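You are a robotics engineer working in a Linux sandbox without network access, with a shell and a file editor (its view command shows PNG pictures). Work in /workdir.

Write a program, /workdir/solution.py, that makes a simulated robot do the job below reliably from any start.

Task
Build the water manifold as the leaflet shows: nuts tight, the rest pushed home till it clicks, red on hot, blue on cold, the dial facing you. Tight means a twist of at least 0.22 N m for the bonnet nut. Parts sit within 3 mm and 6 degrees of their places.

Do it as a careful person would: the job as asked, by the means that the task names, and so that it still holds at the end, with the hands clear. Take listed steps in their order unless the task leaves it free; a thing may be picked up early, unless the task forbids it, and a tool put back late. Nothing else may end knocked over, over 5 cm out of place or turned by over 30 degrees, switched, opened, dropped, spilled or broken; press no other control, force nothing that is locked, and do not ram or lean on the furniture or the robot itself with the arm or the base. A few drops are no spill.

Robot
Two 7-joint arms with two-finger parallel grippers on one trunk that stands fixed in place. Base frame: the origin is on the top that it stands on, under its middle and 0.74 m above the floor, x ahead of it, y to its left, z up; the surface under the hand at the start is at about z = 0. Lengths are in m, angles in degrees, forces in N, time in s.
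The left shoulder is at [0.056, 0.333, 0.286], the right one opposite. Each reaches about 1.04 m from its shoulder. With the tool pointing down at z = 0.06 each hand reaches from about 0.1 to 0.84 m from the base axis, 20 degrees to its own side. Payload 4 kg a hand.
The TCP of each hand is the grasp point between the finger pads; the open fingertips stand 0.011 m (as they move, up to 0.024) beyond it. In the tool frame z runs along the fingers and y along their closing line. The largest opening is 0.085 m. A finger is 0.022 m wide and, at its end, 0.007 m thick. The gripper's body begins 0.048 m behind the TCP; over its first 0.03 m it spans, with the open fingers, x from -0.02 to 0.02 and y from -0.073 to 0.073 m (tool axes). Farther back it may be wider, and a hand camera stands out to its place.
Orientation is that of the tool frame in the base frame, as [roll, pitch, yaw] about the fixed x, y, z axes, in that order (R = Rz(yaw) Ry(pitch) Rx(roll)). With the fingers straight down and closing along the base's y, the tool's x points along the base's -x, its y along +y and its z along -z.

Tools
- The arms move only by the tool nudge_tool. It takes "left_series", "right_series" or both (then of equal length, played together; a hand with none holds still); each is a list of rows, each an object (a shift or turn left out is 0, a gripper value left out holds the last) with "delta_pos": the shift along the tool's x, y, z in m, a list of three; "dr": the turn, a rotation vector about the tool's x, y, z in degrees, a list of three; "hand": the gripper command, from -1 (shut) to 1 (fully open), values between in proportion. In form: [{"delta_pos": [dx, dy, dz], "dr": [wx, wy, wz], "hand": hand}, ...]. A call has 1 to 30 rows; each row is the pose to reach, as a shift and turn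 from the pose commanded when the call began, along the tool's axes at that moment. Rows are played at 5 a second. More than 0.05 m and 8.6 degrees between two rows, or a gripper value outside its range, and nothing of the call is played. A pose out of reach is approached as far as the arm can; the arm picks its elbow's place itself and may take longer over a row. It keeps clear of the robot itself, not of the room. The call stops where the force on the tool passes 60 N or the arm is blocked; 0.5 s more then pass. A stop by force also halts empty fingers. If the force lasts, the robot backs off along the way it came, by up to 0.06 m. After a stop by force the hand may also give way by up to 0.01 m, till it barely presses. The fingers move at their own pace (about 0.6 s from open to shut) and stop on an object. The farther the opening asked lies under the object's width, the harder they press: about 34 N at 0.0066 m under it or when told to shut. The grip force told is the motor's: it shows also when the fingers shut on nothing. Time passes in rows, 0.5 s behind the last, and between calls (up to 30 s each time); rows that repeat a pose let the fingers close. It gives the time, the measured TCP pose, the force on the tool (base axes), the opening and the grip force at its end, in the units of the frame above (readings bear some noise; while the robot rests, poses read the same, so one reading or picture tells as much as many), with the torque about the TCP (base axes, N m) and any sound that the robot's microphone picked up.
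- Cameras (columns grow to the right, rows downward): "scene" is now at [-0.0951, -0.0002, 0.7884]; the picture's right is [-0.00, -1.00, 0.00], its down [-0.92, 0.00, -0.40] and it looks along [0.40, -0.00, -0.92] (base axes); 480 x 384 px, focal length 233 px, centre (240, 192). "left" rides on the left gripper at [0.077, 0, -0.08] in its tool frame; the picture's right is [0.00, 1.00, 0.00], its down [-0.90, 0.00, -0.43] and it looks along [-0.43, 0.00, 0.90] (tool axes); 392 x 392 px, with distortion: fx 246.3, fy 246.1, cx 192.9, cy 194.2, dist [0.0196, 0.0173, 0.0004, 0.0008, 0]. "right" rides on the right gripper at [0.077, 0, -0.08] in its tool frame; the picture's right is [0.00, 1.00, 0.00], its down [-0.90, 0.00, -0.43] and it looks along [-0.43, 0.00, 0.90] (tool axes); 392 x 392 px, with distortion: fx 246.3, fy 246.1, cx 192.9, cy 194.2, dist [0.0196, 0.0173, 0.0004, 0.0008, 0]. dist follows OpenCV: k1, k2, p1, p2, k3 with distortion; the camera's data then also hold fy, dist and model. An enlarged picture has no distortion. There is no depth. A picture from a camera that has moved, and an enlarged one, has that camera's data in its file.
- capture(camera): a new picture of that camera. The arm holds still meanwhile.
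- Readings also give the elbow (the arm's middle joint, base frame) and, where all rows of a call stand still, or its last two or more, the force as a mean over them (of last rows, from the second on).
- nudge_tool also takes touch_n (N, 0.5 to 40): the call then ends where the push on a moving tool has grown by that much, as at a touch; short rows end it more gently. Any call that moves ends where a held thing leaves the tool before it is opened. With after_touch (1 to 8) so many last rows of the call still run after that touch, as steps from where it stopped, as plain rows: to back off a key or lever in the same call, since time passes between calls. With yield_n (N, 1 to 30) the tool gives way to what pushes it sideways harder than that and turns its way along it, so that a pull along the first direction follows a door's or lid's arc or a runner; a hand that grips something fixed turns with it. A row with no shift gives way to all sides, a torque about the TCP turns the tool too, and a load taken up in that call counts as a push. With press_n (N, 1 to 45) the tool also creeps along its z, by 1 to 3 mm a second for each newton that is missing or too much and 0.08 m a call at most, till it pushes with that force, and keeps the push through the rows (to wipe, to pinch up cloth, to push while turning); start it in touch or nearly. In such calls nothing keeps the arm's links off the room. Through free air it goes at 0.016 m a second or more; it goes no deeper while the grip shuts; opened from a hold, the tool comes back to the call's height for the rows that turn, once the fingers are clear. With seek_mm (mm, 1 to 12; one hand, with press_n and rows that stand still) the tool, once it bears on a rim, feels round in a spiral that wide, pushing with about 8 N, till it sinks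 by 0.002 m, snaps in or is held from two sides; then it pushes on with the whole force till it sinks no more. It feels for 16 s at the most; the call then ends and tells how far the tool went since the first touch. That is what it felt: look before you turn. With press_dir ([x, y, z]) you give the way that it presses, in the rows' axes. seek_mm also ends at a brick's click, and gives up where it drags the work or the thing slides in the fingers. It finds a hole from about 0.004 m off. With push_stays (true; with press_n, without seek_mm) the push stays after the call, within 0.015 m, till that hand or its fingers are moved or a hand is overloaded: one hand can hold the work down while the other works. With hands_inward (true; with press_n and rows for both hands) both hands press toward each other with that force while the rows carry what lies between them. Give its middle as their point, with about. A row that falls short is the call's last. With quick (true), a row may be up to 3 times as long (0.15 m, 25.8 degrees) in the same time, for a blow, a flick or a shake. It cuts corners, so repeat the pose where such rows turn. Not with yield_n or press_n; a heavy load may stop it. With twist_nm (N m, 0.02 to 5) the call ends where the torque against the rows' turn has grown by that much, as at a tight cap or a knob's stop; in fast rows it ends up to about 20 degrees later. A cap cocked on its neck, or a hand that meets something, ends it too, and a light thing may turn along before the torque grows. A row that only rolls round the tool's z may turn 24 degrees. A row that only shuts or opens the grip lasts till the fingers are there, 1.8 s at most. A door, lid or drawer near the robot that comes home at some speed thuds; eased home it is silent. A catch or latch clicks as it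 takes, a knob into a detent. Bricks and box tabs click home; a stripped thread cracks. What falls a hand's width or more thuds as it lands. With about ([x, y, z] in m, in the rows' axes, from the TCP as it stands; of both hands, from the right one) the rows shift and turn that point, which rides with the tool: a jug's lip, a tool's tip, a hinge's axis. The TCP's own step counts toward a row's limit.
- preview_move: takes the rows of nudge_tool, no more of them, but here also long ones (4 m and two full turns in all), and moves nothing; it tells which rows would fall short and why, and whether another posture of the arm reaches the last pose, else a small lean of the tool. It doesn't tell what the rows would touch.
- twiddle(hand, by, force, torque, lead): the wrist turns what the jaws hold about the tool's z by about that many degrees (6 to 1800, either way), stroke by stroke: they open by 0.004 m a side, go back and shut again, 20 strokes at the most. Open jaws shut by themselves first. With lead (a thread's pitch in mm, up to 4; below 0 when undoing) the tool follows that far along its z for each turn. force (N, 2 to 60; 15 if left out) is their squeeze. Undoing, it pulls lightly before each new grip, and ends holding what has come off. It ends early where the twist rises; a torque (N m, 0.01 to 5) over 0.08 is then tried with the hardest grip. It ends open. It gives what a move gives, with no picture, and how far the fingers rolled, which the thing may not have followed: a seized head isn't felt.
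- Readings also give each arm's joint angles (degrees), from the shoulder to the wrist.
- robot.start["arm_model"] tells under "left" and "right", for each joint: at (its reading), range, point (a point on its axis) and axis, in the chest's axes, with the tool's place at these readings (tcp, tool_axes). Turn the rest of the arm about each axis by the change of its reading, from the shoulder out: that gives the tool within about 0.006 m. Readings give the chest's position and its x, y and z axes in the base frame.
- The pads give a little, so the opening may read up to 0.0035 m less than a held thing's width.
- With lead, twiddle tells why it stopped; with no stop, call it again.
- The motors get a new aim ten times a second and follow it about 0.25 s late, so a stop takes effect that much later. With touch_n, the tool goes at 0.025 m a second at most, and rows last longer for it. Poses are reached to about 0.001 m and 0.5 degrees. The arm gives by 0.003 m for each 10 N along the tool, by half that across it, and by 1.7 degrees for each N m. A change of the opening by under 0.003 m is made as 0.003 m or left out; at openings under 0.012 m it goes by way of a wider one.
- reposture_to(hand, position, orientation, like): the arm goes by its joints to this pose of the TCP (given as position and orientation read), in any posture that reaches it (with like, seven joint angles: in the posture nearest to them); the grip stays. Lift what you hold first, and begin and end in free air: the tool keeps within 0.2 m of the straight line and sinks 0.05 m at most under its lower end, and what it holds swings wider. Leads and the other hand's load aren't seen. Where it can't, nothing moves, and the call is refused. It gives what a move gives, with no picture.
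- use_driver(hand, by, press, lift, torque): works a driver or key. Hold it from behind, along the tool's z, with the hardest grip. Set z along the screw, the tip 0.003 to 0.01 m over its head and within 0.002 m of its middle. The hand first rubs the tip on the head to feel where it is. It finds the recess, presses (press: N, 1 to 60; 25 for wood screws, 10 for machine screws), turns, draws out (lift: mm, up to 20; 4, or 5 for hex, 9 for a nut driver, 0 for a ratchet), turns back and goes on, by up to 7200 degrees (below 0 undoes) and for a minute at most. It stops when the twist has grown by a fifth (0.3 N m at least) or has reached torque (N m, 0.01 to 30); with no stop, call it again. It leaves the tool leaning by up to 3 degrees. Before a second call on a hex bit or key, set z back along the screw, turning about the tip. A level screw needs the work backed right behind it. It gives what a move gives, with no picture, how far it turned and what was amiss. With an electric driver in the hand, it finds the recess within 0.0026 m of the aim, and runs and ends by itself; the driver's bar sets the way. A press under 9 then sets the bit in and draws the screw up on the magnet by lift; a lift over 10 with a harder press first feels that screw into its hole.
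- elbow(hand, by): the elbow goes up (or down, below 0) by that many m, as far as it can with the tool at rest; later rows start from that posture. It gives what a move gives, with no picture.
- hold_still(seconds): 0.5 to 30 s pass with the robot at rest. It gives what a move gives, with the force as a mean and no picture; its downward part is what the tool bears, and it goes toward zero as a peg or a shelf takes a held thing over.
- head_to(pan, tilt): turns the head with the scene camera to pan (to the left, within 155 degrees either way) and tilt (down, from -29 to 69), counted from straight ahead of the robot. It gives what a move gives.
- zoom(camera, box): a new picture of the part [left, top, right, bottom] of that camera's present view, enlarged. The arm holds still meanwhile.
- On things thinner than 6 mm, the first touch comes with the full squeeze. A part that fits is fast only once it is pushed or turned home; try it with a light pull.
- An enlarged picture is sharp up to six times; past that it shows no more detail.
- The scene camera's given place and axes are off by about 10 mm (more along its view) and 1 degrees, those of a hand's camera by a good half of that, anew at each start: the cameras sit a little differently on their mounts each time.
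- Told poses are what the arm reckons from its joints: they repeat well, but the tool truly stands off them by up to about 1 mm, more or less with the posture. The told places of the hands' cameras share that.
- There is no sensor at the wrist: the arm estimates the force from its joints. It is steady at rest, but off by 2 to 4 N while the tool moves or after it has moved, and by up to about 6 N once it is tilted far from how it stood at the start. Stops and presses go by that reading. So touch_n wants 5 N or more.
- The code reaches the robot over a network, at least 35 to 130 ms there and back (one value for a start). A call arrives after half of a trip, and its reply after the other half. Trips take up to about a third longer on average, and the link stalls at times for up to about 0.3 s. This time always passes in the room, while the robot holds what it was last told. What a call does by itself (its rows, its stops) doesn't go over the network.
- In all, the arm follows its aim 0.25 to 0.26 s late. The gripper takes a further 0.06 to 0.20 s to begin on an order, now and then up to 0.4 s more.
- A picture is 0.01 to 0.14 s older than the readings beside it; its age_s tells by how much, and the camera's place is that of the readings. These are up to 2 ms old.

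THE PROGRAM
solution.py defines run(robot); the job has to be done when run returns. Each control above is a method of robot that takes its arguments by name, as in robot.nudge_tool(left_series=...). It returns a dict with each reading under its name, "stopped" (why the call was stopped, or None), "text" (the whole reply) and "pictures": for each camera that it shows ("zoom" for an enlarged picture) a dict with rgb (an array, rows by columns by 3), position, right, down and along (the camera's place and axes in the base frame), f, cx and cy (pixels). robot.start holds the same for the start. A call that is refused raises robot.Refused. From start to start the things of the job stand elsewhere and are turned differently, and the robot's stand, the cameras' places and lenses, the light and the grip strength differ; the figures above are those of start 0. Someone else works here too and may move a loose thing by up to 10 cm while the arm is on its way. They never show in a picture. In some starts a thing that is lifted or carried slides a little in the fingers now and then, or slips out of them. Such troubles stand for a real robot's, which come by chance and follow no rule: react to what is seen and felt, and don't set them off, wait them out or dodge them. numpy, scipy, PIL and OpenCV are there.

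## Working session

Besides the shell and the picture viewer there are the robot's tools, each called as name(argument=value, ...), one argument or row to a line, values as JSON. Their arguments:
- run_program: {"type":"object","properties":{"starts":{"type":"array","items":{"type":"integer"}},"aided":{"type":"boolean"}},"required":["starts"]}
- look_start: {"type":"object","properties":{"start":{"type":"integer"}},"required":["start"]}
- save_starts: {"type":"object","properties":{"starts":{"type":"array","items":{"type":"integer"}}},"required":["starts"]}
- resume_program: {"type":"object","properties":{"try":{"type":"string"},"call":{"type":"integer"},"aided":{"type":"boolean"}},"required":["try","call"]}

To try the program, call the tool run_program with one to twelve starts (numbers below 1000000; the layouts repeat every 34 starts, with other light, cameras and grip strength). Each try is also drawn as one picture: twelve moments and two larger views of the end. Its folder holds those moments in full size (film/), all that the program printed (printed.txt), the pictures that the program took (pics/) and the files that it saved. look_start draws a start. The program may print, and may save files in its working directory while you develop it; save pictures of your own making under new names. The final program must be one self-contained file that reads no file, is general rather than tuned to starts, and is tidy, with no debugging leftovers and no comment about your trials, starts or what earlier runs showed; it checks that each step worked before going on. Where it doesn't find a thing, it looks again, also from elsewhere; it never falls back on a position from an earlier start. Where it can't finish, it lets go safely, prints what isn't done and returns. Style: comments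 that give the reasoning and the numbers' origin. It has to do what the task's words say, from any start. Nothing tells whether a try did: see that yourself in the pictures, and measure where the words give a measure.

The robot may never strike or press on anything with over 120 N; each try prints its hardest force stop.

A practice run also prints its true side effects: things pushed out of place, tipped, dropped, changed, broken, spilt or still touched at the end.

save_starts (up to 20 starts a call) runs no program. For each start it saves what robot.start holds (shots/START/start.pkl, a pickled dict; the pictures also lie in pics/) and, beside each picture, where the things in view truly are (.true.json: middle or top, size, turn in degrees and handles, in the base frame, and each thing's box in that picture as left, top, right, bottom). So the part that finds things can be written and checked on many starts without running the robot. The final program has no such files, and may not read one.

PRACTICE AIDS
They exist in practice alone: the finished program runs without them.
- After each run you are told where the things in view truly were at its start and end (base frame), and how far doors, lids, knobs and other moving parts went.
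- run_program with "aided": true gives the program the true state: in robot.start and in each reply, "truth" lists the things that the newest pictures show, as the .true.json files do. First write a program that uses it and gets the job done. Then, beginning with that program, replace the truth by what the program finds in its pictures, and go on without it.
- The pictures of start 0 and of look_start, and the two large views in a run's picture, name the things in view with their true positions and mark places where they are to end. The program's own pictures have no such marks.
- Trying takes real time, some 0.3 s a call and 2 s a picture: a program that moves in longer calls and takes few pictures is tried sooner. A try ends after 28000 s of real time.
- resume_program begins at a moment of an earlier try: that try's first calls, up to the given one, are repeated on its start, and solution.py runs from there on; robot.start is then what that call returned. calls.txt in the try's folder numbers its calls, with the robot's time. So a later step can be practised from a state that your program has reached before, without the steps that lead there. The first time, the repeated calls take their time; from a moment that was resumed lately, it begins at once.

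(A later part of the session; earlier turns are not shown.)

```bash
cd /workdir; cat src/4_robot.py src/5_room.py
```

```text
# ------------------------------------------------------------------------------------------------
# The robot: its shape, its postures and its moves.
# ------------------------------------------------------------------------------------------------

UPPER_ARM, FOREARM, HAND = 0.4208, 0.3143, 0.3095  # shoulder to elbow to wrist to TCP (arm_model)
WIDEST = 0.085
DOWN = np.diag([-1.0, 1.0, -1.0, 1.0])             # fingers down, camera on the robot's side
SWIVELS = np.arange(-60, 61, 15)                   # elbow places tried, from straight up


def fingertip(gap):
    """How far the fingertips stand beyond the TCP. They swing on 57.5 mm links."""
    return math.sqrt(0.0575 ** 2 - (gap / 2 - 0.0055) ** 2) - 0.033


def fingertip_corners(gap):
    return np.array([(x, y, fingertip(gap)) for x in (-0.011, 0.011) for y in (-gap / 2 - 0.012, gap / 2 + 0.012)])


def finger_solids(gap):
    """The gripper in the tool frame, as measured in pictures taken by the other hand."""
    def link(a, b, half_width, half_thickness):
        a, b = np.array([0, *a]), np.array([0, *b])
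        middle = shift((a + b) / 2 * MM) @ turn(X, math.degrees(math.atan2(a[1] - b[1], b[2] - a[2])))
        return box(*np.outer((half_width, half_thickness, norm(b - a) / 2 + 4), (-1, 1)), middle)

    g, tip = gap / 2 / MM, fingertip(gap) / MM
    solids = [box((-20, 20), (-64 - g / 4, 64 + g / 4), (-82, -64))]
    for s in (1, -1):
        solids += [box((-11, 11), (s * g, s * (g + 7)), (tip - 6, tip)),
                   box((-11, 11), (s * g, s * (g + 13)), (tip - 40, tip - 6)),
                   box((-15, 15), (s * g, s * (g + 31)), (tip - 56, tip - 40)),
                   link((s * (g + 25.5), tip - 51), (s * (57 + g / 4), -66), 15, 7),
                   link((s * (g + 7.5), tip - 44.5), (s * 13, -77), 19.5, 6)]
    return solids


WRIST_SOLIDS = [box((-38, 38), (-70, 70), (-102, -80)), box((-55, -30), (-25, 25), (-121, -85)),
                box((40, 98), (-21, 21), (-117, -83)), box((20, 80), (-48, 48), (-168, -138)),
                rod((0, 0, -102), (0, 0, -345), 47)]


@functools.lru_cache(None)
def hand_cloud(gap_mm):
    """Points all over the hand, and the room that each is to keep: the farther from the fingertips,
    the less sure its place, and the wider apart the points."""
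    gap, points = gap_mm * MM, []
    for pose, half, is_round in finger_solids(gap) + WRIST_SOLIDS:
        spacing = 0.007 + 0.11 * (fingertip(gap) - pose[2, 3])
        if is_round:
            points += [circle(pose, half[0] / MM, z / MM, 10)[0] for z in np.linspace(-half[2], half[2], 7)]
        else:
            grid = np.array(list(itertools.product(*(np.linspace(-h, h, 2 + int(2 * h / spacing)) for h in half))))
            points.append(apply(pose, grid[np.isclose(abs(grid), half).any(1)]))
    points = np.vstack(points)
    return points, np.minimum(0.07 * (fingertip(gap) - points[:, 2]), 0.012)


def spin(axis, degrees):
    """Rotation matrices about the y (1) or z (2) axis, for an array of angles."""
    i, j = (axis + 1) % 3, (axis + 2) % 3
    matrices = np.zeros((*np.shape(degrees), 3, 3))
    matrices[..., axis, axis] = 1
    matrices[..., i, i] = matrices[..., j, j] = np.cos(np.radians(degrees))
    matrices[..., j, i] = np.sin(np.radians(degrees))
    matrices[..., i, j] = -matrices[..., j, i]
    return matrices


def ball_joint(angles):
    return spin(2, angles[..., 0]) @ spin(1, angles[..., 1]) @ spin(2, angles[..., 2])


def ball_angles(m):
    """The z, y, z angles of rotation matrices, with the middle one positive."""
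    return np.degrees(np.stack([np.arctan2(m[..., 1, 2], m[..., 0, 2]), np.arccos(np.clip(m[..., 2, 2], -1, 1)),
                                np.arctan2(m[..., 2, 1], -m[..., 2, 0])], -1))


def wrapped(degrees):
    return (degrees + 180) % 360 - 180


def camera_pose(picture):
    axes = Rotation.from_matrix(np.stack([picture["right"], picture["down"], picture["along"]], 1))
    return frame(axes.as_matrix(), picture["position"])


class Link:
    """The robot's controls, with its latest readings and a count of the clicks heard."""

    def __init__(self, robot):
        self.robot, self.readings, self.clicks = robot, dict(robot.start), 0

    def call(self, control, **arguments):
        try:
            reply = getattr(self.robot, control)(**arguments)
        except self.robot.Refused as refusal:
            raise Refusal(f"{control} was refused: {refusal}") from refusal
        self.readings.update(reply)
        self.clicks += any(row.startswith("heard") and ("snap" in row or "click" in row)
                           for row in reply["text"].splitlines())
        return reply


class Camera:
    """A camera with the correction of its told pose, and the bench's pose in the base frame."""

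    def __init__(self, link, name):
        self.link, self.name = link, name
        self.bench, self.correction = np.eye(4), np.eye(4)
        self.lens = link.readings["pictures"][name]
        self.cast = colour_cast(self.lens["rgb"])

    def snapshot(self, pixel, factor, blockers):
        """A picture enlarged by a factor round a pixel."""
        size = np.array(self.lens["rgb"].shape[1::-1])
        half = size / 2 / factor
        middle = np.clip(pixel, half, size - half)
        reply = self.link.call("zoom", camera=self.name, box=[*map(float, middle - half), *map(float, middle + half)])
        picture = reply["pictures"]["zoom"]
        view = View(picture, inverse(self.bench) @ camera_pose(picture) @ self.correction, self.cast, blockers)
        view.told = camera_pose(picture)
        return view

    def aim(self, camera, point, width, blockers):
        """A picture that is `width` m wide at a point, taken from the camera's present pose."""
        local = apply(inverse(camera), point)
        pixel = np.array([self.lens["cx"], self.lens["cy"]]) + self.lens["f"] * local[:2] / max(local[2], 0.01)
        factor = self.lens["rgb"].shape[1] / self.lens["f"] * local[2] / width
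        return self.snapshot(pixel, np.clip(factor, 1, 6), blockers)


class Arm(Camera):
    """One arm with its hand and hand camera. Each arm has a bench pose of its own, which takes up
    the error of its own reckoning."""

    def __init__(self, link, side):
        super().__init__(link, side)
        model = link.readings["arm_model"][side]
        self.low, self.high = np.array(model["range"]).T
        self.shoulder = np.array(link.readings["chest position"]) + model["point"][0] * np.array([1, 1, 0])
        # The way each joint counts, against a chain of turns about z, y, z, y, z, y, z.
        self.signs = np.array([-1, 1, 1, 1, 1, 1, 1] if side == "left" else [1, 1, -1, 1, -1, 1, -1])
        self.told_mount = inverse(self.pose) @ camera_pose(self.lens)
        self.trail = []  # its last waypoints, as (pose, joints)

    def reading(self, name):
        return np.array(self.link.readings[f"{self.name}_{name}"])

    @property
    def pose(self):
        turned = Rotation.from_euler("xyz", self.reading("orientation"), degrees=True).as_matrix()
        return inverse(self.bench) @ frame(turned, self.reading("position"))

    @property
    def joints(self):
        return self.reading("joint angles")

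    @property
    def gap(self):
        return float(np.clip(self.reading("finger_gap"), 0, WIDEST))

    @property
    def force(self):
        return self.reading("force") @ self.bench[:3, :3]

    @property
    def mount(self):
        return self.told_mount @ self.correction

    def forward(self, joints):
        """Elbows, wrists and tool poses of postures. Side offsets of 6 mm in the links are left out."""
        angles, base = joints * self.signs, inverse(self.bench)
        upper = base[:3, :3] @ ball_joint(angles[..., :3])
        fore = upper @ spin(1, angles[..., 3])
        elbows = apply(base, self.shoulder) + UPPER_ARM * upper[..., 2]
        wrists = elbows + FOREARM * fore[..., 2]
        tools = np.zeros((*joints.shape[:-1], 4, 4))
        tools[..., :3, :3] = fore @ ball_joint(angles[..., 4:]) * (-1, -1, 1)
        tools[..., :3, 3], tools[..., 3, 3] = wrists + HAND * tools[..., :3, 2], 1
        return elbows, wrists, tools

    def postures(self, tools):
        """For each tool pose and each swivel of the elbow: the joints, and how many degrees the
        nearest of them is from its limit (below 0: out of reach)."""
        tools = (self.bench @ tools)[:, None]
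        span = tools[..., :3, 3] - HAND * tools[..., :3, 2] - self.shoulder
        length, way = norm(span)[..., None], unit(span)
        along = (length ** 2 + UPPER_ARM ** 2 - FOREARM ** 2) / (2 * length)
        up = unit(Z - way * way[..., 2:])
        swivel = np.radians(SWIVELS)[:, None]
        aside = np.cos(swivel) * up + np.sin(swivel) * np.cross(way, up)
        elbow = along * way + np.sqrt(np.maximum(UPPER_ARM ** 2 - along ** 2, 1e-6)) * aside
        upper, fore = unit(elbow), unit(span - elbow)
        cosine = (upper * fore).sum(-1)
        bend, inward = np.degrees(np.arccos(np.clip(cosine, -1, 1))), unit(fore - cosine[..., None] * upper)
        axes = np.stack([inward, np.cross(upper, inward), upper], -1)
        first = ball_angles(axes)
        # An upper arm that leans back is a negative second joint, not half a turn of its neighbours.
        first = np.where(abs(first[..., 2:]) > 90, wrapped(first * (1, -1, 1) + (180, 0, 180)), first)
        last = ball_angles(np.swapaxes(axes @ spin(1, bend), -1, -2) @ tools[..., :3, :3] * (-1, -1, 1))
        joints = np.concatenate([first, bend[..., None], last], -1) * self.signs
        # A nearly straight elbow is as bad as a limit: it leaves no reach for the last corrections.
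        margins = np.minimum(np.minimum(joints - self.low, self.high - joints).min(-1), 0.5 * (bend - 18))
        return joints, np.where(abs(along[..., 0]) < UPPER_ARM, margins, -90)

    def link_cloud(self, joints):
        """Points along the upper arm and forearm, with the arm's radius at each."""
        elbows, wrists, _ = self.forward(joints)
        shoulder = apply(inverse(self.bench), self.shoulder)
        points = ([shoulder + (elbows - shoulder) * s for s in (0.4, 0.55, 0.7, 0.85, 1)]
                  + [elbows + (wrists - elbows) * s for s in (0.2, 0.4, 0.6, 0.8, 1)])
        return np.stack(points, -2), np.array([55, 55, 60, 68, 72, 62, 52, 50, 52, 58]) * MM

    def base_solids(self):
        foot = inverse(self.bench) @ shift(self.shoulder * (1, 1, 0))
        return moved(foot, [rod((0, 0, -5), (0, 0, 240), 49), rod((0, 0, 225), (0, 0, 340), 70),
                            box((-60, 0), (-25, 25), (-5, 100))])

    def moving_solids(self):
        elbow, wrist = apply(inverse(self.bench), self.reading("elbow")), apply(self.pose, -Z * HAND)
        shoulder = apply(inverse(self.bench), self.shoulder)
        return ([rod(shoulder / MM, (elbow + unit(elbow - shoulder) * 0.05) / MM, 68), rod(elbow / MM, wrist / MM, 58)]
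                + moved(self.pose, finger_solids(self.gap) + WRIST_SOLIDS))

    def picture(self, point, width, blockers=()):
        return self.aim(self.pose @ self.mount, point, width,
                        [*blockers, *moved(self.pose, finger_solids(self.gap))])

    def play(self, poses, gap=None, **options):
        """Plays tool poses as rows. Rows count from the commanded pose, which in free air is the
        measured one. Returns whether all were played."""
        start = self.pose
        rows = [{"delta_pos": (inverse(start) @ pose)[:3, 3].tolist(), "dr": rotation_between(start, pose).tolist()}
                for pose in poses]
        if gap is not None:
            rows = [{**row, "hand": float(np.clip(2 * gap / WIDEST - 1, -1, 1))} for row in rows]
        return not self.link.call("nudge_tool", **{f"{self.name}_series": rows}, **options)["stopped"]

    def slide(self, goal, stride=0.02, **options):
        """A straight move in rows of a given length, with two more rows in which to settle."""
        start = self.pose
        count = math.ceil(max(norm(goal[:3, 3] - start[:3, 3]) / stride, norm(rotation_between(start, goal)) / 7, 1))
        if count > 28:
            return self.slide(between(start, goal, 0.5), stride, **options) and self.slide(goal, stride, **options)
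        return self.play([between(start, goal, min(1, k / count)) for k in range(1, count + 3)], **options)

    def set_gap(self, gap):
        self.play([self.pose] * 2, gap)

    def misses(self, goal):
        """How far the tool is from a pose; a degree counts as a millimetre."""
        return norm(goal[:3, 3] - self.pose[:3, 3]) + norm(rotation_between(self.pose, goal)) * MM

    def swing(self, goal, joints):
        """A move by the joints, which unlike rows leaves no doubt where the elbow ends."""
        target = self.bench @ goal
        reply = self.link.call("reposture_to", hand=self.name, position=target[:3, 3].tolist(), like=joints.tolist(),
                               orientation=Rotation.from_matrix(target[:3, :3]).as_euler("xyz", degrees=True).tolist())
        if reply["stopped"]:
            raise Setback(f"the {self.name} arm was stopped: {reply['stopped']}")


# ------------------------------------------------------------------------------------------------
# The room: what is known to be where, and how an arm gets about in it.
# ------------------------------------------------------------------------------------------------

PARKED = np.array([0, -12, 0, 35, 0, 35, 0])  # nearly upright: out of the head camera's view
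JOINT_LEVERS = (1, 1, 0.6, 1, 0.6, 0.6, 0.25)  # how far a degree of each joint moves the hand
NO_LOAD = np.zeros((0, 3))
TRAVEL_ROOM = 0.015
TRAVEL_HEIGHT = CARTRIDGE_HEIGHT + 0.008      # passes over a part that was moved unseen


class Room:
    def __init__(self, robot):
        self.link = Link(robot)
        self.head = Camera(self.link, "scene")
        self.arms = [Arm(self.link, side) for side in ("left", "right")]
        self.loose, self.fitted, self.leaflet = [], [], []
        self.chance = np.random.default_rng(0)
        self.pan, self.tilt = self.link.readings["head pan, tilt"]
        self.failures = []  # (arm, tool pose) of places that it did not get to, or that led nowhere

    def other(self, arm):
        return self.arms[arm is self.arms[0]]

    def mast(self):
        """The head's mast: a foot, a bar that pans with the head, and a pole that leans back."""
        panned = inverse(self.arms[0].bench) @ turn(Z, self.pan)
        return moved(panned, [rod((0, 0, -5), (0, 0, 90), 52), box((-60, 95), (-28, 28), (70, 120)),
                              rod((25, 0, 110), (-38, 0, 450), 30), rod((-38, 0, 450), (-100, 0, 790), 30),
                              rod((-100, 0, 740), (-100, 0, 860), 80)])

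    def robot_solids(self, but=None):
        """The robot, but for the moving links of one arm."""
        return self.mast() + [solid for arm in self.arms
                              for solid in arm.base_solids() + ([] if arm is but else arm.moving_solids())]

    def part_solids(self, but=None):
        return [solid for part in self.loose + self.fitted if part is not but for solid in part.solids]

    def obstacles(self, arm, but=None):
        """All that a hand must keep off. An idle arm counts as parked, since it is parked first."""
        idle = self.other(arm)
        return (FIXTURES + self.leaflet + WALLS + self.part_solids(but) + self.mast() + arm.base_solids()
                + idle.base_solids() + self.parked_solids(idle))

    def parked_solids(self, arm):
        elbow = arm.forward(PARKED)[0]
        return [rod(apply(inverse(arm.bench), arm.shoulder) / MM, elbow / MM + Z * 50, 68)]

    def hand_room(self, tools, gap, solids, load=NO_LOAD):
        """For each tool pose, how much more room than it needs the hand has, with what it holds."""
        points, needed = hand_cloud(round(gap / MM))
        points, needed = np.vstack([points, load]), np.append(needed, np.zeros(len(load)))
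        placed = apply(tools, points)
        return (np.where(placed[..., 2] < needed, -1, distance(solids, placed, 0.035)) - needed).min(-1)

    def arm_room(self, arm, joints):
        """For each posture, how far the links are from the room and the hand is from the upper arm."""
        idle = self.other(arm)
        points, radii = arm.link_cloud(joints)
        solids = self.leaflet + WALLS + BENCH + self.mast() + idle.base_solids() + self.parked_solids(idle)
        hand = apply(arm.forward(joints)[2].reshape(-1, 4, 4), np.array([(0, 0, 0), (0.07, 0, -0.1), (0, 0, -0.15)]))
        own = norm(hand.reshape(*joints.shape[:-1], 3, 1, 3) - points[..., None, :5, :]).min((-1, -2)) - 0.125
        return np.minimum((distance(solids, points, 0.13) - radii).min(-1), own)

    def best_postures(self, arm, *stages):
        """For stacks of tool poses that are passed one after the other by short straight moves:
        the best joints for the first of them, and a cost (infinite where it can't be done)."""
        cost, first = np.tile(abs(SWIVELS) / 120, (len(stages[0]), 1)), None
        for failed in (failed for failed_arm, failed in self.failures if failed_arm is arm):
            cost[(norm(stages[0] - failed)[:, :3].max(1) < 0.4) & (norm((stages[0] - failed)[:, :3, 3]) < 0.04)] += 2
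        for tools in stages:
            joints, margins = arm.postures(tools)
            first = joints if first is None else first
            room = self.arm_room(arm, joints)
            cost = cost + (np.maximum(20 - margins, 0) / 10 + np.maximum(0.04 - room, 0) * 50
                           + np.maximum(20 - joints[..., 5], 0) / 10) / len(stages)  # a straight wrist is singular
            cost[(margins < 4) | (room < 0.008) | (abs(joints - first).max(-1) > 75)] = np.inf
        best = np.arange(len(cost)), cost.argmin(1)
        return first[best], cost[best]

    def stretch(self, arm, a, b):
        """Joints and tool poses at small steps of a move by the joints between two (pose, joints)."""
        shares = np.linspace(0, 1, 3 + int(abs((b[1] - a[1]) * JOINT_LEVERS).max() / 1.5))[:, None]
        joints = a[1] + shares * (b[1] - a[1])
        tools = arm.forward(joints)[2]
        tools[:, :3, 3] += (1 - shares) * (a[0] - tools[0])[:3, 3] + shares * (b[0] - tools[-1])[:3, 3]
        return joints, tools

    def waypoints(self, arm, start, end):
        """Places that a route may pass, as (pose, joints): its ends, places round and between them,
        the way the arm came, and some at random for when all those fail."""
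        points, chance = [start, end, *arm.trail], self.chance

        def add(poses, like):
            options, margins = arm.postures(np.array(poses))
            change = np.where(margins > 3, abs(options - like).max(-1), np.inf)
            points.extend((pose, joints[c.argmin()]) for pose, joints, c in zip(poses, options, change) if c.min() < 70)

        for pose, joints in (start, end):
            ways = ([Z * rise for rise in (0.03, 0.06, 0.09, 0.13, 0.19, 0.27)] + [-pose[:3, 2] * 0.05, -pose[:3, 2] * 0.1]
                    + list(chance.normal((0, 0, 0.05), (0.06, 0.06, 0.03), (10, 3))))
            add([shift(way) @ pose for way in ways], joints)
        for share in (0.25, 0.5, 0.75):
            joints = start[1] + share * (end[1] - start[1])
            pose = frame(arm.forward(joints)[2][:3, :3], between(start[0], end[0], share)[:3, 3])
            add([shift(Z * rise) @ pose for rise in (0, 0.04, 0.08, 0.15)], joints)
        for k in range(50):
            via = start[1] + chance.random() * (end[1] - start[1]) + chance.normal(0, 10 + k / 2, 7) - (0, 10, 0, 10, 0, 0, 0)
            via = np.clip(via, arm.low + 15, arm.high - 15)
            points.append((arm.forward(via)[2], via))
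        return points

    def find_route(self, arm, goal, joints, load, refused):
        """The cheapest chain of waypoints to a goal, or None. Stretches are checked only once they
        are part of the cheapest chain, and then cost the more the less room they have."""
        points = self.waypoints(arm, (arm.pose, arm.joints), (goal, joints))
        solids, cloud = self.obstacles(arm), np.vstack([hand_cloud(round(arm.gap / MM))[0], load])

        def measure(postures, tools):
            return (np.minimum(self.hand_room(tools, arm.gap, solids, load), self.arm_room(arm, postures)),
                    apply(tools, cloud)[..., 2].min(1))

        def surcharge(tools, room, height):
            # The two ends are given: near them the route need only be as good as it is there.
            from_ends = norm(tools[:, :3, 3] - poses[:2, None, :3, 3])

            def lack(have, at_ends, wanted, slope):
                return np.maximum(np.minimum((at_ends[:2, None] - 0.002 + slope * from_ends).min(0), wanted) - have, 0)

            cost = 300 * lack(room, rooms, TRAVEL_ROOM, 0.1) + 100 * lack(height, heights, TRAVEL_HEIGHT, 0.5)
            cost += 3 * len(load[:1]) * ~on_bench(tools[:, :3, 3], 0.06)
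            return np.where(lack(room, rooms, 0.003, 0.02) > 0, np.inf, cost)

        poses, postures = map(np.array, zip(*points))
        rooms, heights = measure(postures, poses)
        # A load is kept low, so that it falls little if it slips.
        cost = (0.4 + abs((postures[:, None] - postures) * JOINT_LEVERS).max(-1) / 60
                + len(load[:1]) * 8 * np.add.outer(heights, heights) * (0.15 + norm(poses[:, None, :3, 3] - poses[:, :3, 3])))
        unfit = np.isinf(surcharge(poses, rooms, heights))
        cost[unfit], cost[:, unfit] = np.inf, np.inf
        for a, b in refused:
            cost[np.ix_(abs(postures - a).max(1) < 12, abs(postures - b).max(1) < 12)] = np.inf
        checked = set()
        while len(checked) < 400:
            _, before = dijkstra(cost, indices=0, return_predecessors=True)
            chain = [1]
            while chain[0] > 0:
                chain.insert(0, before[chain[0]])
            if chain[0] < 0:
                break
            unchecked = [pair for pair in zip(chain, chain[1:]) if pair not in checked]
            if not unchecked:
                return [points[k] for k in chain]
            for a, b in unchecked:
                passed, tools = self.stretch(arm, points[a], points[b])
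                cost[a, b] += surcharge(tools, *measure(passed, tools)).max()
                checked.add((a, b))
        return None

    def follow(self, arm, route):
        """Returns the joints at the ends of the stretch that the robot refused, if it did."""
        for first, last in zip(route, route[1:]):
            postures, tools = self.stretch(arm, first, last)
            tools[-1] = last[0]
            # In hops of at most 60 degrees, which leave the robot no cause to go another way.
            hops = math.ceil(max(abs(postures[-1] - postures[0])[:6].max() / 60, 1))
            for k in np.linspace(0, len(tools) - 1, hops + 1).astype(int)[1:]:
                try:
                    arm.swing(tools[k], postures[k])
                except Refusal:
                    return arm.joints, last[1]
            arm.trail = [*arm.trail, first][-8:]
        return None

    def travel(self, arm, goal, joints, load=NO_LOAD):
        """Takes the tool to a pose in free air, by a route that is checked against the room."""
        if arm.misses(goal) < 0.002 and abs(arm.joints - joints).max() < 30:
            return
        self.failures.append((arm, goal))  # until it has arrived
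        refused = []
        for _ in range(4):
            route = self.find_route(arm, goal, joints, load, refused)
            if route and (stretch := self.follow(arm, route)):
                refused.append(stretch)
            elif route and arm.misses(goal) < 0.008:
                self.failures.pop()
                return
        raise Setback(f"there is no free route for the {arm.name} arm")

    def park(self, arm):
        if arm.pose[2, 3] < 1.0:
            joints = PARKED + (0, 0, 0, 0, 0, 0, 90 * np.sign(arm.joints[6]))
            self.travel(arm, arm.forward(joints)[2], joints)

    def turn_head(self, pan, tilt):
        if (pan, tilt) != (self.pan, self.tilt):
            for arm in self.arms:
                self.park(arm)
            self.link.call("head_to", pan=float(pan), tilt=float(tilt))
            self.pan, self.tilt = pan, tilt

    def go(self, arm, goal, joints, load=NO_LOAD):
        self.park(self.other(arm))
        self.travel(arm, goal, joints, load)

    def viewpoints(self, arm, point, reach, angles):
        """Tool poses, from (yaw, tilt) pairs, that have a point mid-picture at a given distance,
        with their joints and costs."""
        behind = shift(-apply(arm.mount, Z * reach))
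        tools = np.array([shift(point) @ turn(Z, yaw) @ turn(Y, tilt) @ DOWN @ behind for yaw, tilt in angles])
        joints, cost = self.best_postures(arm, tools)
        cost[self.hand_room(tools, WIDEST, self.obstacles(arm)) < 0.02] = np.inf
        return tools, joints, cost
```

```bash
cd /workdir; cat src/6_sight.py
```

```text
# ------------------------------------------------------------------------------------------------
# Sight: calibrating the cameras on the manifold, and keeping track of the loose parts.
# ------------------------------------------------------------------------------------------------

def levelled(pose):
    return shift((*pose[:2, 3], 0)) @ turn(Z, math.degrees(math.atan2(pose[1, 0], pose[0, 0])))


def reconcile(fits, bench):
    """The bench's pose and the correction of a hand camera's mount that make several views agree.
    Each fit is (view, the bench's pose as its camera sees it, the point looked at)."""
    # The bench is level and at z = 0 but for the arm's own error, and a mount is off by about 6 mm
    # and 0.6 degrees. Single views scatter by 0.4 mm and 0.12 degrees.
    doubts = np.array([0.03, 0.03, 0.0006, 0.1, 0.1, 3, 0.007, 0.007, 0.007, 0.6, 0.6, 0.6])

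    def poses(amounts):
        return bench @ small_move((amounts * doubts)[:6]), small_move((amounts * doubts)[6:])

    def misfit(amounts):
        place, correction = poses(amounts)
        errors = [(inverse(view.told @ correction @ seen) @ place, point) for view, seen, point in fits]
        return np.concatenate([amounts] + [np.append((apply(error, point) - point) / (0.4 * MM),
                                                     rotation_between(np.eye(4), error) / 0.12)
                                           for error, point in errors])

    return poses(least_squares(misfit, least_squares(misfit, np.zeros(12)).x, loss="soft_l1", f_scale=2).x)


class Sight:
    def __init__(self, room):
        self.room, self.refuted, self.doubtful = room, [], []
        self.looks = 0  # since a part was last lost
        # A grid over the bench, with how likely a missing part is to be at each point. Before any
        # look, that is the less the farther from the manifold.
        self.grid = np.array([(x, y, 12) for x in range(BENCH_X[0] + 30, BENCH_X[1], 25)
                              for y in range(BENCH_Y[0] + 25, BENCH_Y[1], 25)]) * MM
        self.odds = np.exp(-norm(self.grid / (0.3, 0.6, 1)) ** 2)

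    def head_picture(self, point, width):
        head = self.room.head
        # The mast's top holds the camera, so it is no blocker.
        blockers = [s for s in self.room.robot_solids() if distance([s], self.head_pose[:3, 3], 0.2) > 0.15]
        return head.aim(self.head_pose, point, width, blockers)

    def hand_picture(self, arm, point, width):
        return arm.picture(point, width, self.room.robot_solids(but=arm))

    def find_bench(self):
        """Finds the manifold with the head camera, turning the head if it doesn't show."""
        room, head = self.room, self.room.head
        guesses = np.array(list(itertools.product(np.arange(0.1, 0.7, 0.014), np.arange(-0.4, 0.4, 0.014),
                                                  np.arange(-90, 91, 5))))
        for head_angles in (None, (0, 60), (30, 60), (-30, 60)):
            if head_angles:
                room.link.call("head_to", pan=head_angles[0], tilt=head_angles[1])
                room.pan, room.tilt = head_angles
            head.bench = np.eye(4)
            whole = head.snapshot(np.zeros(2), 1, [])
            score, bench = match_bench_colours(whole, guesses, (0.014, 0.014, 4))
            if score > 0.55:  # the manifold scores 0.7 or more, anything else under 0.45
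                for camera in (head, *room.arms):
                    camera.bench = bench
                self.head_told, self.head_angles = whole.told, (room.pan, room.tilt)
                return
        raise Setback("the manifold is not to be seen")

    @property
    def head_pose(self):
        return inverse(self.room.head.bench) @ self.head_told

    def calibrate_head(self):
        """Fits the bench in the head camera's own terms, which takes up that camera's error."""
        for width in (1.0, 0.8, 1.2):
            view = self.head_picture(np.zeros(3), width)
            pose, quality, _ = fit_edges([view], BENCH_MODEL, np.eye(4), freedoms((X, Y, Z), (X, Y, Z), 0.008, 0.8))
            if quality > 0.5:
                self.room.head.bench = self.room.head.bench @ pose
                return
        raise Setback("the head camera could not be calibrated on the manifold")

    def find_leaflet(self):
        for width in (0.9, 1.3):
            contrast, pose = match_leaflet(self.head_picture(np.array([0.15, 0, 0.05]), width))
            if contrast > 0.15:  # it gives 0.3 to 0.45
                self.room.leaflet = moved(pose, LEAFLET)
                return
        raise Setback("the leaflet, which the hands must keep clear of, is not to be seen")

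    def calibrate_hand(self, arm):
        """Views the manifold from several sides. Its pose and the error of the camera's mount are
        what makes the views agree: the mount's error turns with the hand, and the bench does not."""
        room, side, fits = self.room, 1 if arm.name == "left" else -1, []
        arm.bench = levelled(room.head.bench)
        wishes = [(0.08, 0, 0), (-0.08, 0, -25), (0, 70, 0), (0.08, 170, 15), (0.1, -90, 0), (0, 45, -20), (0.05, -45, 15)]
        for y, yaw, tilt in wishes:
            if len(fits) == 5:
                break
            point = np.array([-0.02, y * side, 0.04])
            angles = np.array(list(itertools.product(range(-45, 46, 15), (-20, -10, 0, 10, 20))))
            tools, joints, cost = room.viewpoints(arm, point, 0.27, angles + (yaw * side, tilt))
            cost += abs(angles).sum(1) / 30
            if np.isinf(cost.min()):
                continue
            try:
                room.go(arm, tools[cost.argmin()], joints[cost.argmin()])
            except Setback as setback:
                print(f"A view of the manifold is left out: {setback}.")
                continue
            view = self.hand_picture(arm, point, 0.36)
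            _, rough = match_bench_colours(view, np.zeros((1, 3)), (0.015, 0.015, 1.5))
            pose, quality, _ = max((fit_edges([view], BENCH_MODEL, guess, freedoms((X, Y, Z), (X, Y, Z), 0.007, 0.7),
                                              passes=(1, 0.5, 0.2)) for guess in (np.eye(4), rough)), key=lambda fit: fit[1])
            if quality > 0.6:
                fits.append((view, inverse(view.camera) @ pose, point))
                if len(fits) == 1:
                    arm.bench = levelled(arm.bench @ pose)
        if len(fits) < 3:
            raise Setback(f"the {arm.name} camera could not be calibrated on the manifold")
        arm.bench, arm.correction = reconcile(fits, arm.bench)

    def calibrate(self):
        self.find_bench()
        self.find_leaflet()
        for arm in self.room.arms:
            self.room.park(arm)
        self.calibrate_head()
        self.find_leaflet()
        for arm in self.room.arms:
            self.calibrate_hand(arm)

    def missing(self):
        known = [part.kind for part in self.room.loose + self.room.fitted]
        return [kind for kind in KINDS.values() if known.count(kind) < kind.count]

    def suspect(self, point):
        """A part was lost at this point. Moved by someone or dropped, it is likely within 0.15 m."""
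        self.odds = np.maximum(self.odds, 0.02 + np.exp(-(norm((self.grid - point)[:, :2]) / 0.15) ** 2))
        self.looks = 0

    def recheck(self, view, part):
        """Refits a known part that a view shows, and forgets it if it isn't there."""
        room, pixel = self.room, view.pixel_size(part.centre)
        if not in_plain_view(view, part.kind, part.pose, steep=0.25):
            return
        others = room.leaflet + room.part_solids(but=part)
        views = [view] + [part.view] * (part.rest == LEANING and part.view is not None)
        fit = settle(views, part, 3 * MM, others)
        if fit and fit.score < 0.65 and part.rest != LEANING and part.view and pixel < 0.8 * MM:
            propped = settle([view, part.view], Part(part.kind, part.pose), 3 * MM, others)
            fit = propped if propped and propped.score > max(fit.score, FOUND) else fit
        if fit is None:
            return
        if fit.score < STILL_THERE:
            room.loose.remove(part)
            self.refuted.append(Part(part.kind, part.pose, view=view))
            self.suspect(part.centre)
        elif pixel < 1.2 * part.pixel or norm(fit.centre - part.centre) > 4 * MM:
            part.pose, part.rest, part.score, part.view = fit.pose, fit.rest, fit.score, view

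    def borne_out(self, part):
        """Whether a doubtful part was seen at the same place before, from another side. If not, that
        place is marked for a look: against the light, a pale part hardly shows on the bench."""
        alike = [old for old in self.doubtful if old.kind is part.kind and old.rest == part.rest
                 and norm(old.centre - part.centre) < 0.004]
        if any(angle_between(old.view.eye - part.centre, part.view.eye - part.centre) > 20 for old in alike):
            return part.kind in self.missing()
        if not alike:
            self.odds[norm(self.grid - part.centre) < 0.035] += 1
        self.doubtful.append(part)
        return False

    def update(self, view, thorough=False):
        """Brings what is known of the loose parts up to date with a view."""
        room = self.room
        for part in list(room.loose):
            self.recheck(view, part)
        for part in find_parts(view, room.loose + room.fitted, room.leaflet, self.missing(), thorough):
            if part.score <= FOUND and not self.borne_out(part):
                continue
            rivals = [old for old in room.loose if part.overlaps(old.solids) or old.overlaps(part.solids)]
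            refuted = any(old.kind is part.kind and norm(old.centre - part.centre) < 0.008
                          and old.pixel < 0.8 * part.pixel and part.score < 0.75 for old in self.refuted)
            if not refuted and all(old.score < part.score for old in rivals):
                room.loose = [old for old in room.loose if old not in rivals] + [part]
        for kind in KINDS.values():  # of too many, the worst fit was a stain or another part's end
            same = sorted((part for part in room.loose if part.kind is kind), key=lambda part: part.score)
            if len(same) + sum(part.kind is kind for part in room.fitted) > kind.count and same[0].score < 0.68:
                room.loose.remove(same[0])

    def mark_seen(self, view, share_left):
        seen = view.frames(self.grid, 0.04 / view.pixel_size(view.at_height(view.size / 2, 0)))
        seen &= unit(view.eye - self.grid)[:, 2] > STEEP
        self.odds[seen & view.shows(self.grid, FIXTURES + self.room.leaflet + self.room.part_solids())] *= share_left

    def survey(self):
        """With the arms out of its way, the head camera looks the bench over in six pieces."""
        for arm in self.room.arms:
            self.room.park(arm)
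        self.room.turn_head(*self.head_angles)
        points = [np.array([x, y, 0]) for x in (-0.21, 0.12) for y in (-0.37, 0, 0.37)]
        for point in sorted(points, key=lambda point: -self.odds[norm(self.grid - point) < 0.2].sum()):
            if self.missing():
                view = self.head_picture(point, 0.52)
                self.mark_seen(view, 0.1)
                self.update(view)

    def look_closer(self):
        """Takes a hand camera to where a missing part is likeliest to be."""
        room = self.room
        solids = FIXTURES + room.leaflet + room.part_solids()
        self.odds[distance(solids + room.mast() + [s for arm in room.arms for s in arm.base_solids()], self.grid) < 0.004] = 0
        nearness = np.exp(-(norm(self.grid[:, None] - self.grid) / 0.07) ** 2)
        spot = (nearness @ self.odds).argmax()
        near, choices = nearness[spot] > 0.1, []
        weights = (self.odds * nearness[spot])[near]
        for arm in room.arms:
            tools, joints, cost = room.viewpoints(arm, self.grid[spot], 0.27, itertools.product(range(0, 360, 30), (-20, 0, 25)))
            for k in np.flatnonzero(np.isfinite(cost)):
                eye = (tools[k] @ arm.mount)[:3, 3]
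                blocked = hidden(solids + room.robot_solids(but=arm), eye, self.grid[near]) @ weights / weights.sum()
                choices.append((cost[k] + 10 * blocked + room.chance.random() * 2, arm, tools[k], joints[k]))
        self.odds[near] *= 0.6  # also if there is no way to look there
        if choices:
            _, arm, tool, joints = min(choices, key=lambda choice: choice[0])
            room.go(arm, tool, joints)
            view = self.hand_picture(arm, self.grid[spot], 0.34)
            self.mark_seen(view, 0.15)
            self.update(view, thorough=True)

    def take_stock(self, wanted):
        """Looks for missing parts: briefly whenever one is lost, since it could be in the fingers'
        way, and at length if none of the wanted kinds is at hand."""
        while self.missing():
            stuck = wanted and not any(part.kind in wanted for part in self.room.loose)
            if self.looks >= (50 if stuck else 7):
                break
            self.looks += 1
            try:
                self.survey() if self.looks % 16 == 1 else self.look_closer()
            except Setback as setback:
                print(f"A view of the bench is left out: {setback}.")

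    def local_shift(self, view, blockers):
        """How far the manifold seems from its place in a close view: the arm's error in this posture."""
        pose, quality, _ = fit_edges([view], BENCH_MODEL, np.eye(4), freedoms((X, Y), (), 0.001) + freedoms([Z], (), 0.0003),
                                     blockers, passes=(1,))
        return pose[:3, 3] if quality > 0.55 and norm(pose[:3, 3]) < 0.003 else np.zeros(3)
```

```bash
cd /workdir; cat src/7_planner.py
```

```text
# ------------------------------------------------------------------------------------------------
# Planning: a grasp, an arm and its postures such that a part can be both taken and put in.
# ------------------------------------------------------------------------------------------------

# For each family: the least z on the part that the fingers may reach, and its grips as (z, width).
GRIPS = {"cartridge": (26, ((36, 14), (42, 14))), "nut": (-99, ((7.5, 38),)), "wheel": (-99, ((8, 39.5),)),
         "stub": (-99, [(z, 16) for z in (50, 36, 64, 18, 82)]), "arrester": (22, [(z, 26) for z in (54, 40, 68, 80)]),
         "gauge": (25, ((62, 49.6), (62, 22)))}
APPROACH = 0.07   # the hand stops this far short of a grasp to look, and draws back as far to let go
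LIFT = 0.012      # a part goes straight up this far, which clears a cradle's pegs, and then draws back
STANDOFF = 0.012  # a held part stops this far short of its entry, to be looked at
RELEASE = 0.009   # the jaws open by this much to let go

Grasp = collections.namedtuple("Grasp", "tool width cost")
Placing = collections.namedtuple("Placing", "cost goal joints")
Plan = collections.namedtuple("Plan", "cost arm part hold width joints placing")  # hold: the part in the tool frame


def tilt_of(tools):
    """How far tools lean from pointing straight down."""
    return np.degrees(np.arccos(np.clip(-tools[..., 2, 2], -1, 1)))


def closing_lines(part, width):
    """The directions in which the jaws can close on a part: across one of its cylinders, or on the
    two faces of the gauge. Only those within 30 degrees of level are of use on the bench."""
    axis = part.pose[:3, 2 if part.kind.round else 0]
    if not part.kind.round and width < 30 * MM:
        lines = np.array([axis, -axis])
    else:
        level = unit(np.cross(axis, Z + X * 1e-3))
        lines = Rotation.from_rotvec(np.outer(range(0, 360, 15), axis), degrees=True).apply(level)
    return lines[abs(lines[:, 2]) < 0.55]


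def grasps(part):
    """All tool poses in which the pads get a sound hold, as deep as the bench and the part allow."""
    floor, grips = GRIPS[part.kind.family]
    level = part.level if part.level > 0.012 else 0  # the fingers fit between a cradle's rails
    for z, width in np.array(grips) * MM:
        point = apply(part.pose, Z * z)
        for closing in closing_lines(part, width):
            down = unit(closing * closing[2] - Z)
            for tilt in range(-60, 61, 15):
                axes = np.column_stack([np.cross(closing, down), closing, down]) @ spin(1, tilt)
                # A leaning pad reaches lowest with a corner, which is brought near the part's middle.
                aside, depth = -5 * MM * axes[2, 0], 12 * MM
                for normal, height in ((Z, point[2] - level - 2.5 * MM), (part.pose[:3, 2], z - floor * MM)):
                    nx, ny, nz = normal @ axes
                    spare = height - 11 * MM * abs(nx) - aside * nx - (width / 2 + 10 * MM) * abs(ny)
                    depth = min(depth, spare / max(-nz, 1e-3))
                bite = depth + 6 * MM * abs(axes[2, 0])
                if bite > 2.5 * MM:
                    tool = frame(axes, point) @ shift((-aside, 0, depth - fingertip(width)))
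                    sight = unit(axes @ (0.43, 0, -0.9))[2]  # how steeply the hand's camera looks down
                    yield Grasp(tool, width, (tilt_of(tool) / 45) ** 2 + max(0, 1 - bite / (7 * MM)) + 2 * abs(closing[2])
                                + ((z / MM - grips[0][0]) / 35) ** 2 + 2.5 * max(0, 0.75 - sight))


def crowding(room):
    """The cost of having little room: nothing from 6 mm on, and infinite under 0.5 mm."""
    return np.where(room < 0.5 * MM, np.inf, np.maximum(1 - room / (6 * MM), 0) * 2)


def way_in(tools):
    """The ends of the straight moves by which a hand takes a part: it comes from the first."""
    return tools @ shift(-Z * APPROACH), tools, shift(Z * LIFT) @ tools @ shift(-Z * APPROACH)


class Planner:
    def __init__(self, room):
        self.room = room

    def opening(self, solids, part, tool, width):
        """The cost of the best opening with which to go down to a grasp and lift it, and that opening."""
        down = np.array([tool @ shift(-Z * APPROACH * share) for share in (0, 0.15, 0.35, 0.65, 1)])
        up = shift(Z * LIFT) @ down
        closed, best = self.room.hand_room(up, width, solids).min(), (np.inf, 0)
        # The part may have been touching its neighbours, but it must not be drawn through them.
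        if closed > 0 and distance(solids, apply(up[1:] @ inverse(tool) @ part.pose, part.kind.hull), 0.01).min() > -1.5 * MM:
            for margin, cost in ((8, 0), (5, 0.3), (2.5, 1)):  # mm a side; a close look is good to about 1
                gap = width + 2 * margin * MM
                if cost < best[0]:
                    best = min(best, (cost + crowding(min(closed, self.room.hand_room(down, gap, solids).min())), gap))
        return best

    def placing(self, arm, part, hold, width, goals, rise, out, useful=lambda goal: True):
        """The best of several poses in which to leave a held part, coming to it from `rise` m along
        `out`. The joints are those at the start of that way."""
        room, tools = self.room, goals @ inverse(hold)
        order = np.argsort(tilt_of(tools), kind="stable")[:min(400, (tilt_of(tools) < 100).sum())]
        if not len(order):
            return None
        goals, tools = goals[order], tools[order]
        stages = [shift(out * rise) @ tools, tools, tools @ shift(-Z * APPROACH)]
        joints, cost = room.best_postures(arm, *stages)
        cost += (tilt_of(tools) / 45) ** 2
        order = np.argsort(cost)[:min(60, np.isfinite(cost).sum())]
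        if not len(order):
            return None
        passed = np.array([*stages, shift(out * rise / 2) @ tools, tools @ shift(-Z * APPROACH / 3)])[:, order]
        spare = room.hand_room(passed.reshape(-1, 4, 4), width + RELEASE, room.obstacles(arm, but=part))
        cost[order] += crowding(spare.reshape(len(passed), -1).min(0))
        for k in order[np.argsort(cost[order])]:
            if np.isfinite(cost[k]) and useful(goals[k]):
                return Placing(cost[k], goals[k], joints[k])
        return None

    def search(self, part, place, enough=0.0, but=None):
        """The cheapest plan to take a part and to leave it as `place(arm, hold, width)` finds best.
        The search ends early at a cost of `enough`. `but` is a part to be thought away."""
        room, options, best, placings = self.room, list(grasps(part)), None, {}
        tools = np.array([grasp.tool for grasp in options]).reshape(-1, 4, 4)
        ranked = []
        for arm in room.arms if options else ():
            joints, cost = room.best_postures(arm, *way_in(tools))
            cost += [grasp.cost for grasp in options]
            ranked += [(cost[k], arm, options[k], joints[k]) for k in np.flatnonzero(np.isfinite(cost))]
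        solids = {arm: room.obstacles(arm, but=but or part) for arm in room.arms}
        for cost, arm, grasp, joints in sorted(ranked, key=lambda option: option[0]):
            if best and best.cost < max(cost + 0.2, enough):
                break
            hold = inverse(grasp.tool) @ part.pose
            # Grasps that differ only by a turn about a round part's axis can be placed alike.
            key = arm, *np.rint(hold[:3, 2 if part.kind.round else 0:] * 40).flat, *np.rint(hold[:3, 3] / 0.002)
            if key in placings and (not placings[key] or best and cost + placings[key].cost > best.cost):
                continue
            cost += self.opening(solids[arm], part, grasp.tool, grasp.width)[0]
            if cost < (best.cost if best else np.inf):
                if key not in placings:
                    placings[key] = place(arm, hold, grasp.width)
                if placings[key] and (not best or cost + placings[key].cost < best.cost):
                    best = Plan(cost + placings[key].cost, arm, part, hold, grasp.width, joints, placings[key])
        return best

    def into_slot(self, arm, part, hold, width, slot):
        return self.placing(arm, part, hold, width, slot.poses, slot.entry + STANDOFF, slot.out)

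    def direct(self, part, slot, enough=0.0, but=None):
        """A plan that takes a part straight to its slot."""
        return self.search(part, lambda arm, hold, width: self.into_slot(arm, but or part, hold, width, slot), enough, but)

    def free_spots(self, part, near):
        """A few places on the bench, well apart, with room for a part and the fingers round it."""
        spots = np.array([(x, y, 0.012) for x in np.arange(-0.26, 0.25, 0.02) for y in np.arange(-0.5, 0.51, 0.02)])
        solids = [solid for arm in self.room.arms for solid in self.room.obstacles(arm, but=part)]
        spots = spots[distance(solids, spots, 0.1) > part.kind.radius + 0.02]
        rating = norm(spots - near) - 2 * distance(solids, spots, 0.1) + 0.2 * ~on_bench(spots, 0.18)
        spots = spots[np.argsort(rating)]
        chosen = []
        while len(spots) and len(chosen) < 5:
            chosen.append(spots[0] * (1, 1, 0))
            spots = spots[norm(spots - spots[0]) > 0.1]
        return chosen

    def onto_bench(self, arm, part, hold, width, spots, useful=lambda goal: True):
        """The best way to put a held part down, in any rest that is neither tall nor upside down."""
        kind, goals = part.kind, []
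        for rest, resting in kind.rests.items():
            if rest != "inverted" and resting[2, 3] + kind.centre @ resting[2, :3] < 0.03:
                rolls = range(0, 360 if kind.round and has_heading(kind, resting) else 1, 5)
                poses = np.array([resting @ turn(Z, roll) for roll in rolls])
                jaws = abs((poses @ inverse(hold))[:, 2, 1])  # they are to be level
                goals += [shift(spot) @ turn(Z, yaw) @ pose for pose in poses[jaws < min(jaws.min() + 0.02, 0.5)]
                          for spot in spots for yaw in range(0, 360, 30)]
        goals = np.array(goals).reshape(-1, 4, 4)
        # Where the fingertips reach past the part, it has to drop the last few millimetres.
        drop = np.maximum(2.5 * MM - apply(goals @ inverse(hold), fingertip_corners(width))[..., 2].min(1), 0)
        goals[:, 2, 3] += drop
        return self.placing(arm, part, hold, width, goals[drop < 0.012], APPROACH, Z, useful)

    def anyhow(self, arm, part, hold, width):
        """A way to be rid of a part however it sits in the fingers: they point down, over a free spot."""
        lowest = max(fingertip(width) + 3 * MM, apply(hold, part.kind.hull)[:, 2].max())
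        goals = [shift(spot + Z * lowest) @ turn(Z, yaw) @ DOWN @ hold
                 for spot in self.free_spots(part, arm.pose[:3, 3]) for yaw in range(0, 360, 30)]
        return self.placing(arm, part, hold, width, np.array(goals).reshape(-1, 4, 4), APPROACH, Z)

    def by_way_of_bench(self, part, slot):
        """A plan that puts a part down where, and so that, it can then go straight to its slot."""
        spots, verdicts = self.free_spots(part, (part.centre + slot.pose[:3, 3]) / 2), {}

        def useful(goal):
            there = resting_part(part.kind, goal)
            heading = goal[:2, 2] + goal[:2, 0] * (not part.kind.round)
            key = there.rest, *np.rint(there.centre / 0.01), *np.rint(heading * 10)
            if key not in verdicts and len(verdicts) < 30:
                verdicts[key] = bool(self.direct(there, slot, enough=np.inf, but=part))
            return verdicts.get(key, False)

        return self.search(part, lambda arm, hold, width: self.onto_bench(arm, part, hold, width, spots, useful), enough=5)

    def out_of_the_way(self, part):
        """A plan that takes away a neighbour which crowds a part."""
        gaps = {other: distance(part.solids, apply(other.pose, other.kind.hull)).min()
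                for other in self.room.loose if other is not part}
        for other in sorted((other for other in gaps if gaps[other] < 0.04), key=gaps.get):
            spots = [spot for spot in self.free_spots(other, other.centre) if norm(spot - part.centre) > 0.12]
            plan = self.search(other, lambda arm, hold, width: self.onto_bench(arm, other, hold, width, spots), enough=5)
            if plan:
                return plan
        return None

    def straight_move(self, pairs):
        """The first good plan that takes a part straight to its slot, or else the best one."""
        best = None
        for part, slot in pairs:
            plan = self.direct(part, slot)
            if plan and (not best or plan.cost < best[0].cost):
                best = plan, slot
            if plan and plan.cost < 5:
                break
        return best

    def preparing_move(self, pairs):
        for prepare in (self.by_way_of_bench, lambda part, _: self.out_of_the_way(part)):
            for part, slot in dict(reversed(pairs)).items():
                if plan := prepare(part, slot):
                    return plan, None
        return None

    def next_move(self, slots):
        """A plan for one of the empty slots of a step, and that slot (None if the plan only prepares).
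        If the bar on the head's mast is what is in the way, the head is turned."""
        room, pairs = self.room, []
        for kind in dict.fromkeys(slot.kind for slot in slots):
            parts = sorted((part for part in room.loose if part.kind is kind), key=lambda part: -part.centre[1])
            # Parts and slots are paired in their order along the bench, so that none has far to go.
            pairs += [(abs(i - j), part, slot) for i, part in enumerate(parts)
                      for j, slot in enumerate(slot for slot in slots if slot.kind is kind)]
        pairs = [pair[1:] for pair in sorted(pairs, key=lambda pair: pair[0])]
        if not pairs:
            raise Setback(f"no {slots[0].kind.name} is to be found")
        near_mast = distance(room.mast(), np.array([part.centre for part, _ in pairs]), 0.2).min() < 0.2
        present = room.pan
        for find in (self.straight_move, self.preparing_move):
            for pan in [present] + [-75, 75] * bool(near_mast):
                room.pan = pan
                move = find(pairs)
                room.pan = present
                if move:
                    room.turn_head(pan, room.tilt)
                    return move
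        raise Setback(f"no way was found to fetch {slots[0]}")

    def early_move(self, steps):
        """A plan that takes a part out from beside the manifold, if the parts that go on before it
        would leave the hand no room there."""
        room, now, ahead = self.room, self.room.fitted, []
        for slots in steps:
            for part in (part for part in room.loose if part.kind in [slot.kind for slot in slots]):
                room.fitted = ahead
                shut_in = not self.search(part, lambda *_: Placing(0, None, None), enough=np.inf)
                room.fitted = now
                if shut_in and (plan := self.by_way_of_bench(part, next(slot for slot in slots if slot.kind is part.kind))):
                    return plan
            ahead = ahead + [Part(slot.kind, slot.pose) for slot in slots]
        return None

    def from_above(self, tools, gap, but):
        """The best arm and the best of several upright tool poses for work on a fitted part."""
        room, choices = self.room, []
        for arm in room.arms:
            joints, cost = room.best_postures(arm, shift(Z * APPROACH) @ tools, tools)
            cost += crowding(room.hand_room(tools, gap, room.obstacles(arm, but)))
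            cost += abs(joints - arm.joints).max(1) / 100
            choices.append((cost.min(), arm, tools[cost.argmin()], joints[cost.argmin()]))
        cost, *choice = min(choices, key=lambda choice: choice[0])
        if np.isinf(cost):
            raise Setback(f"no hand gets at the {but.kind.name} from above")
        return choice
```

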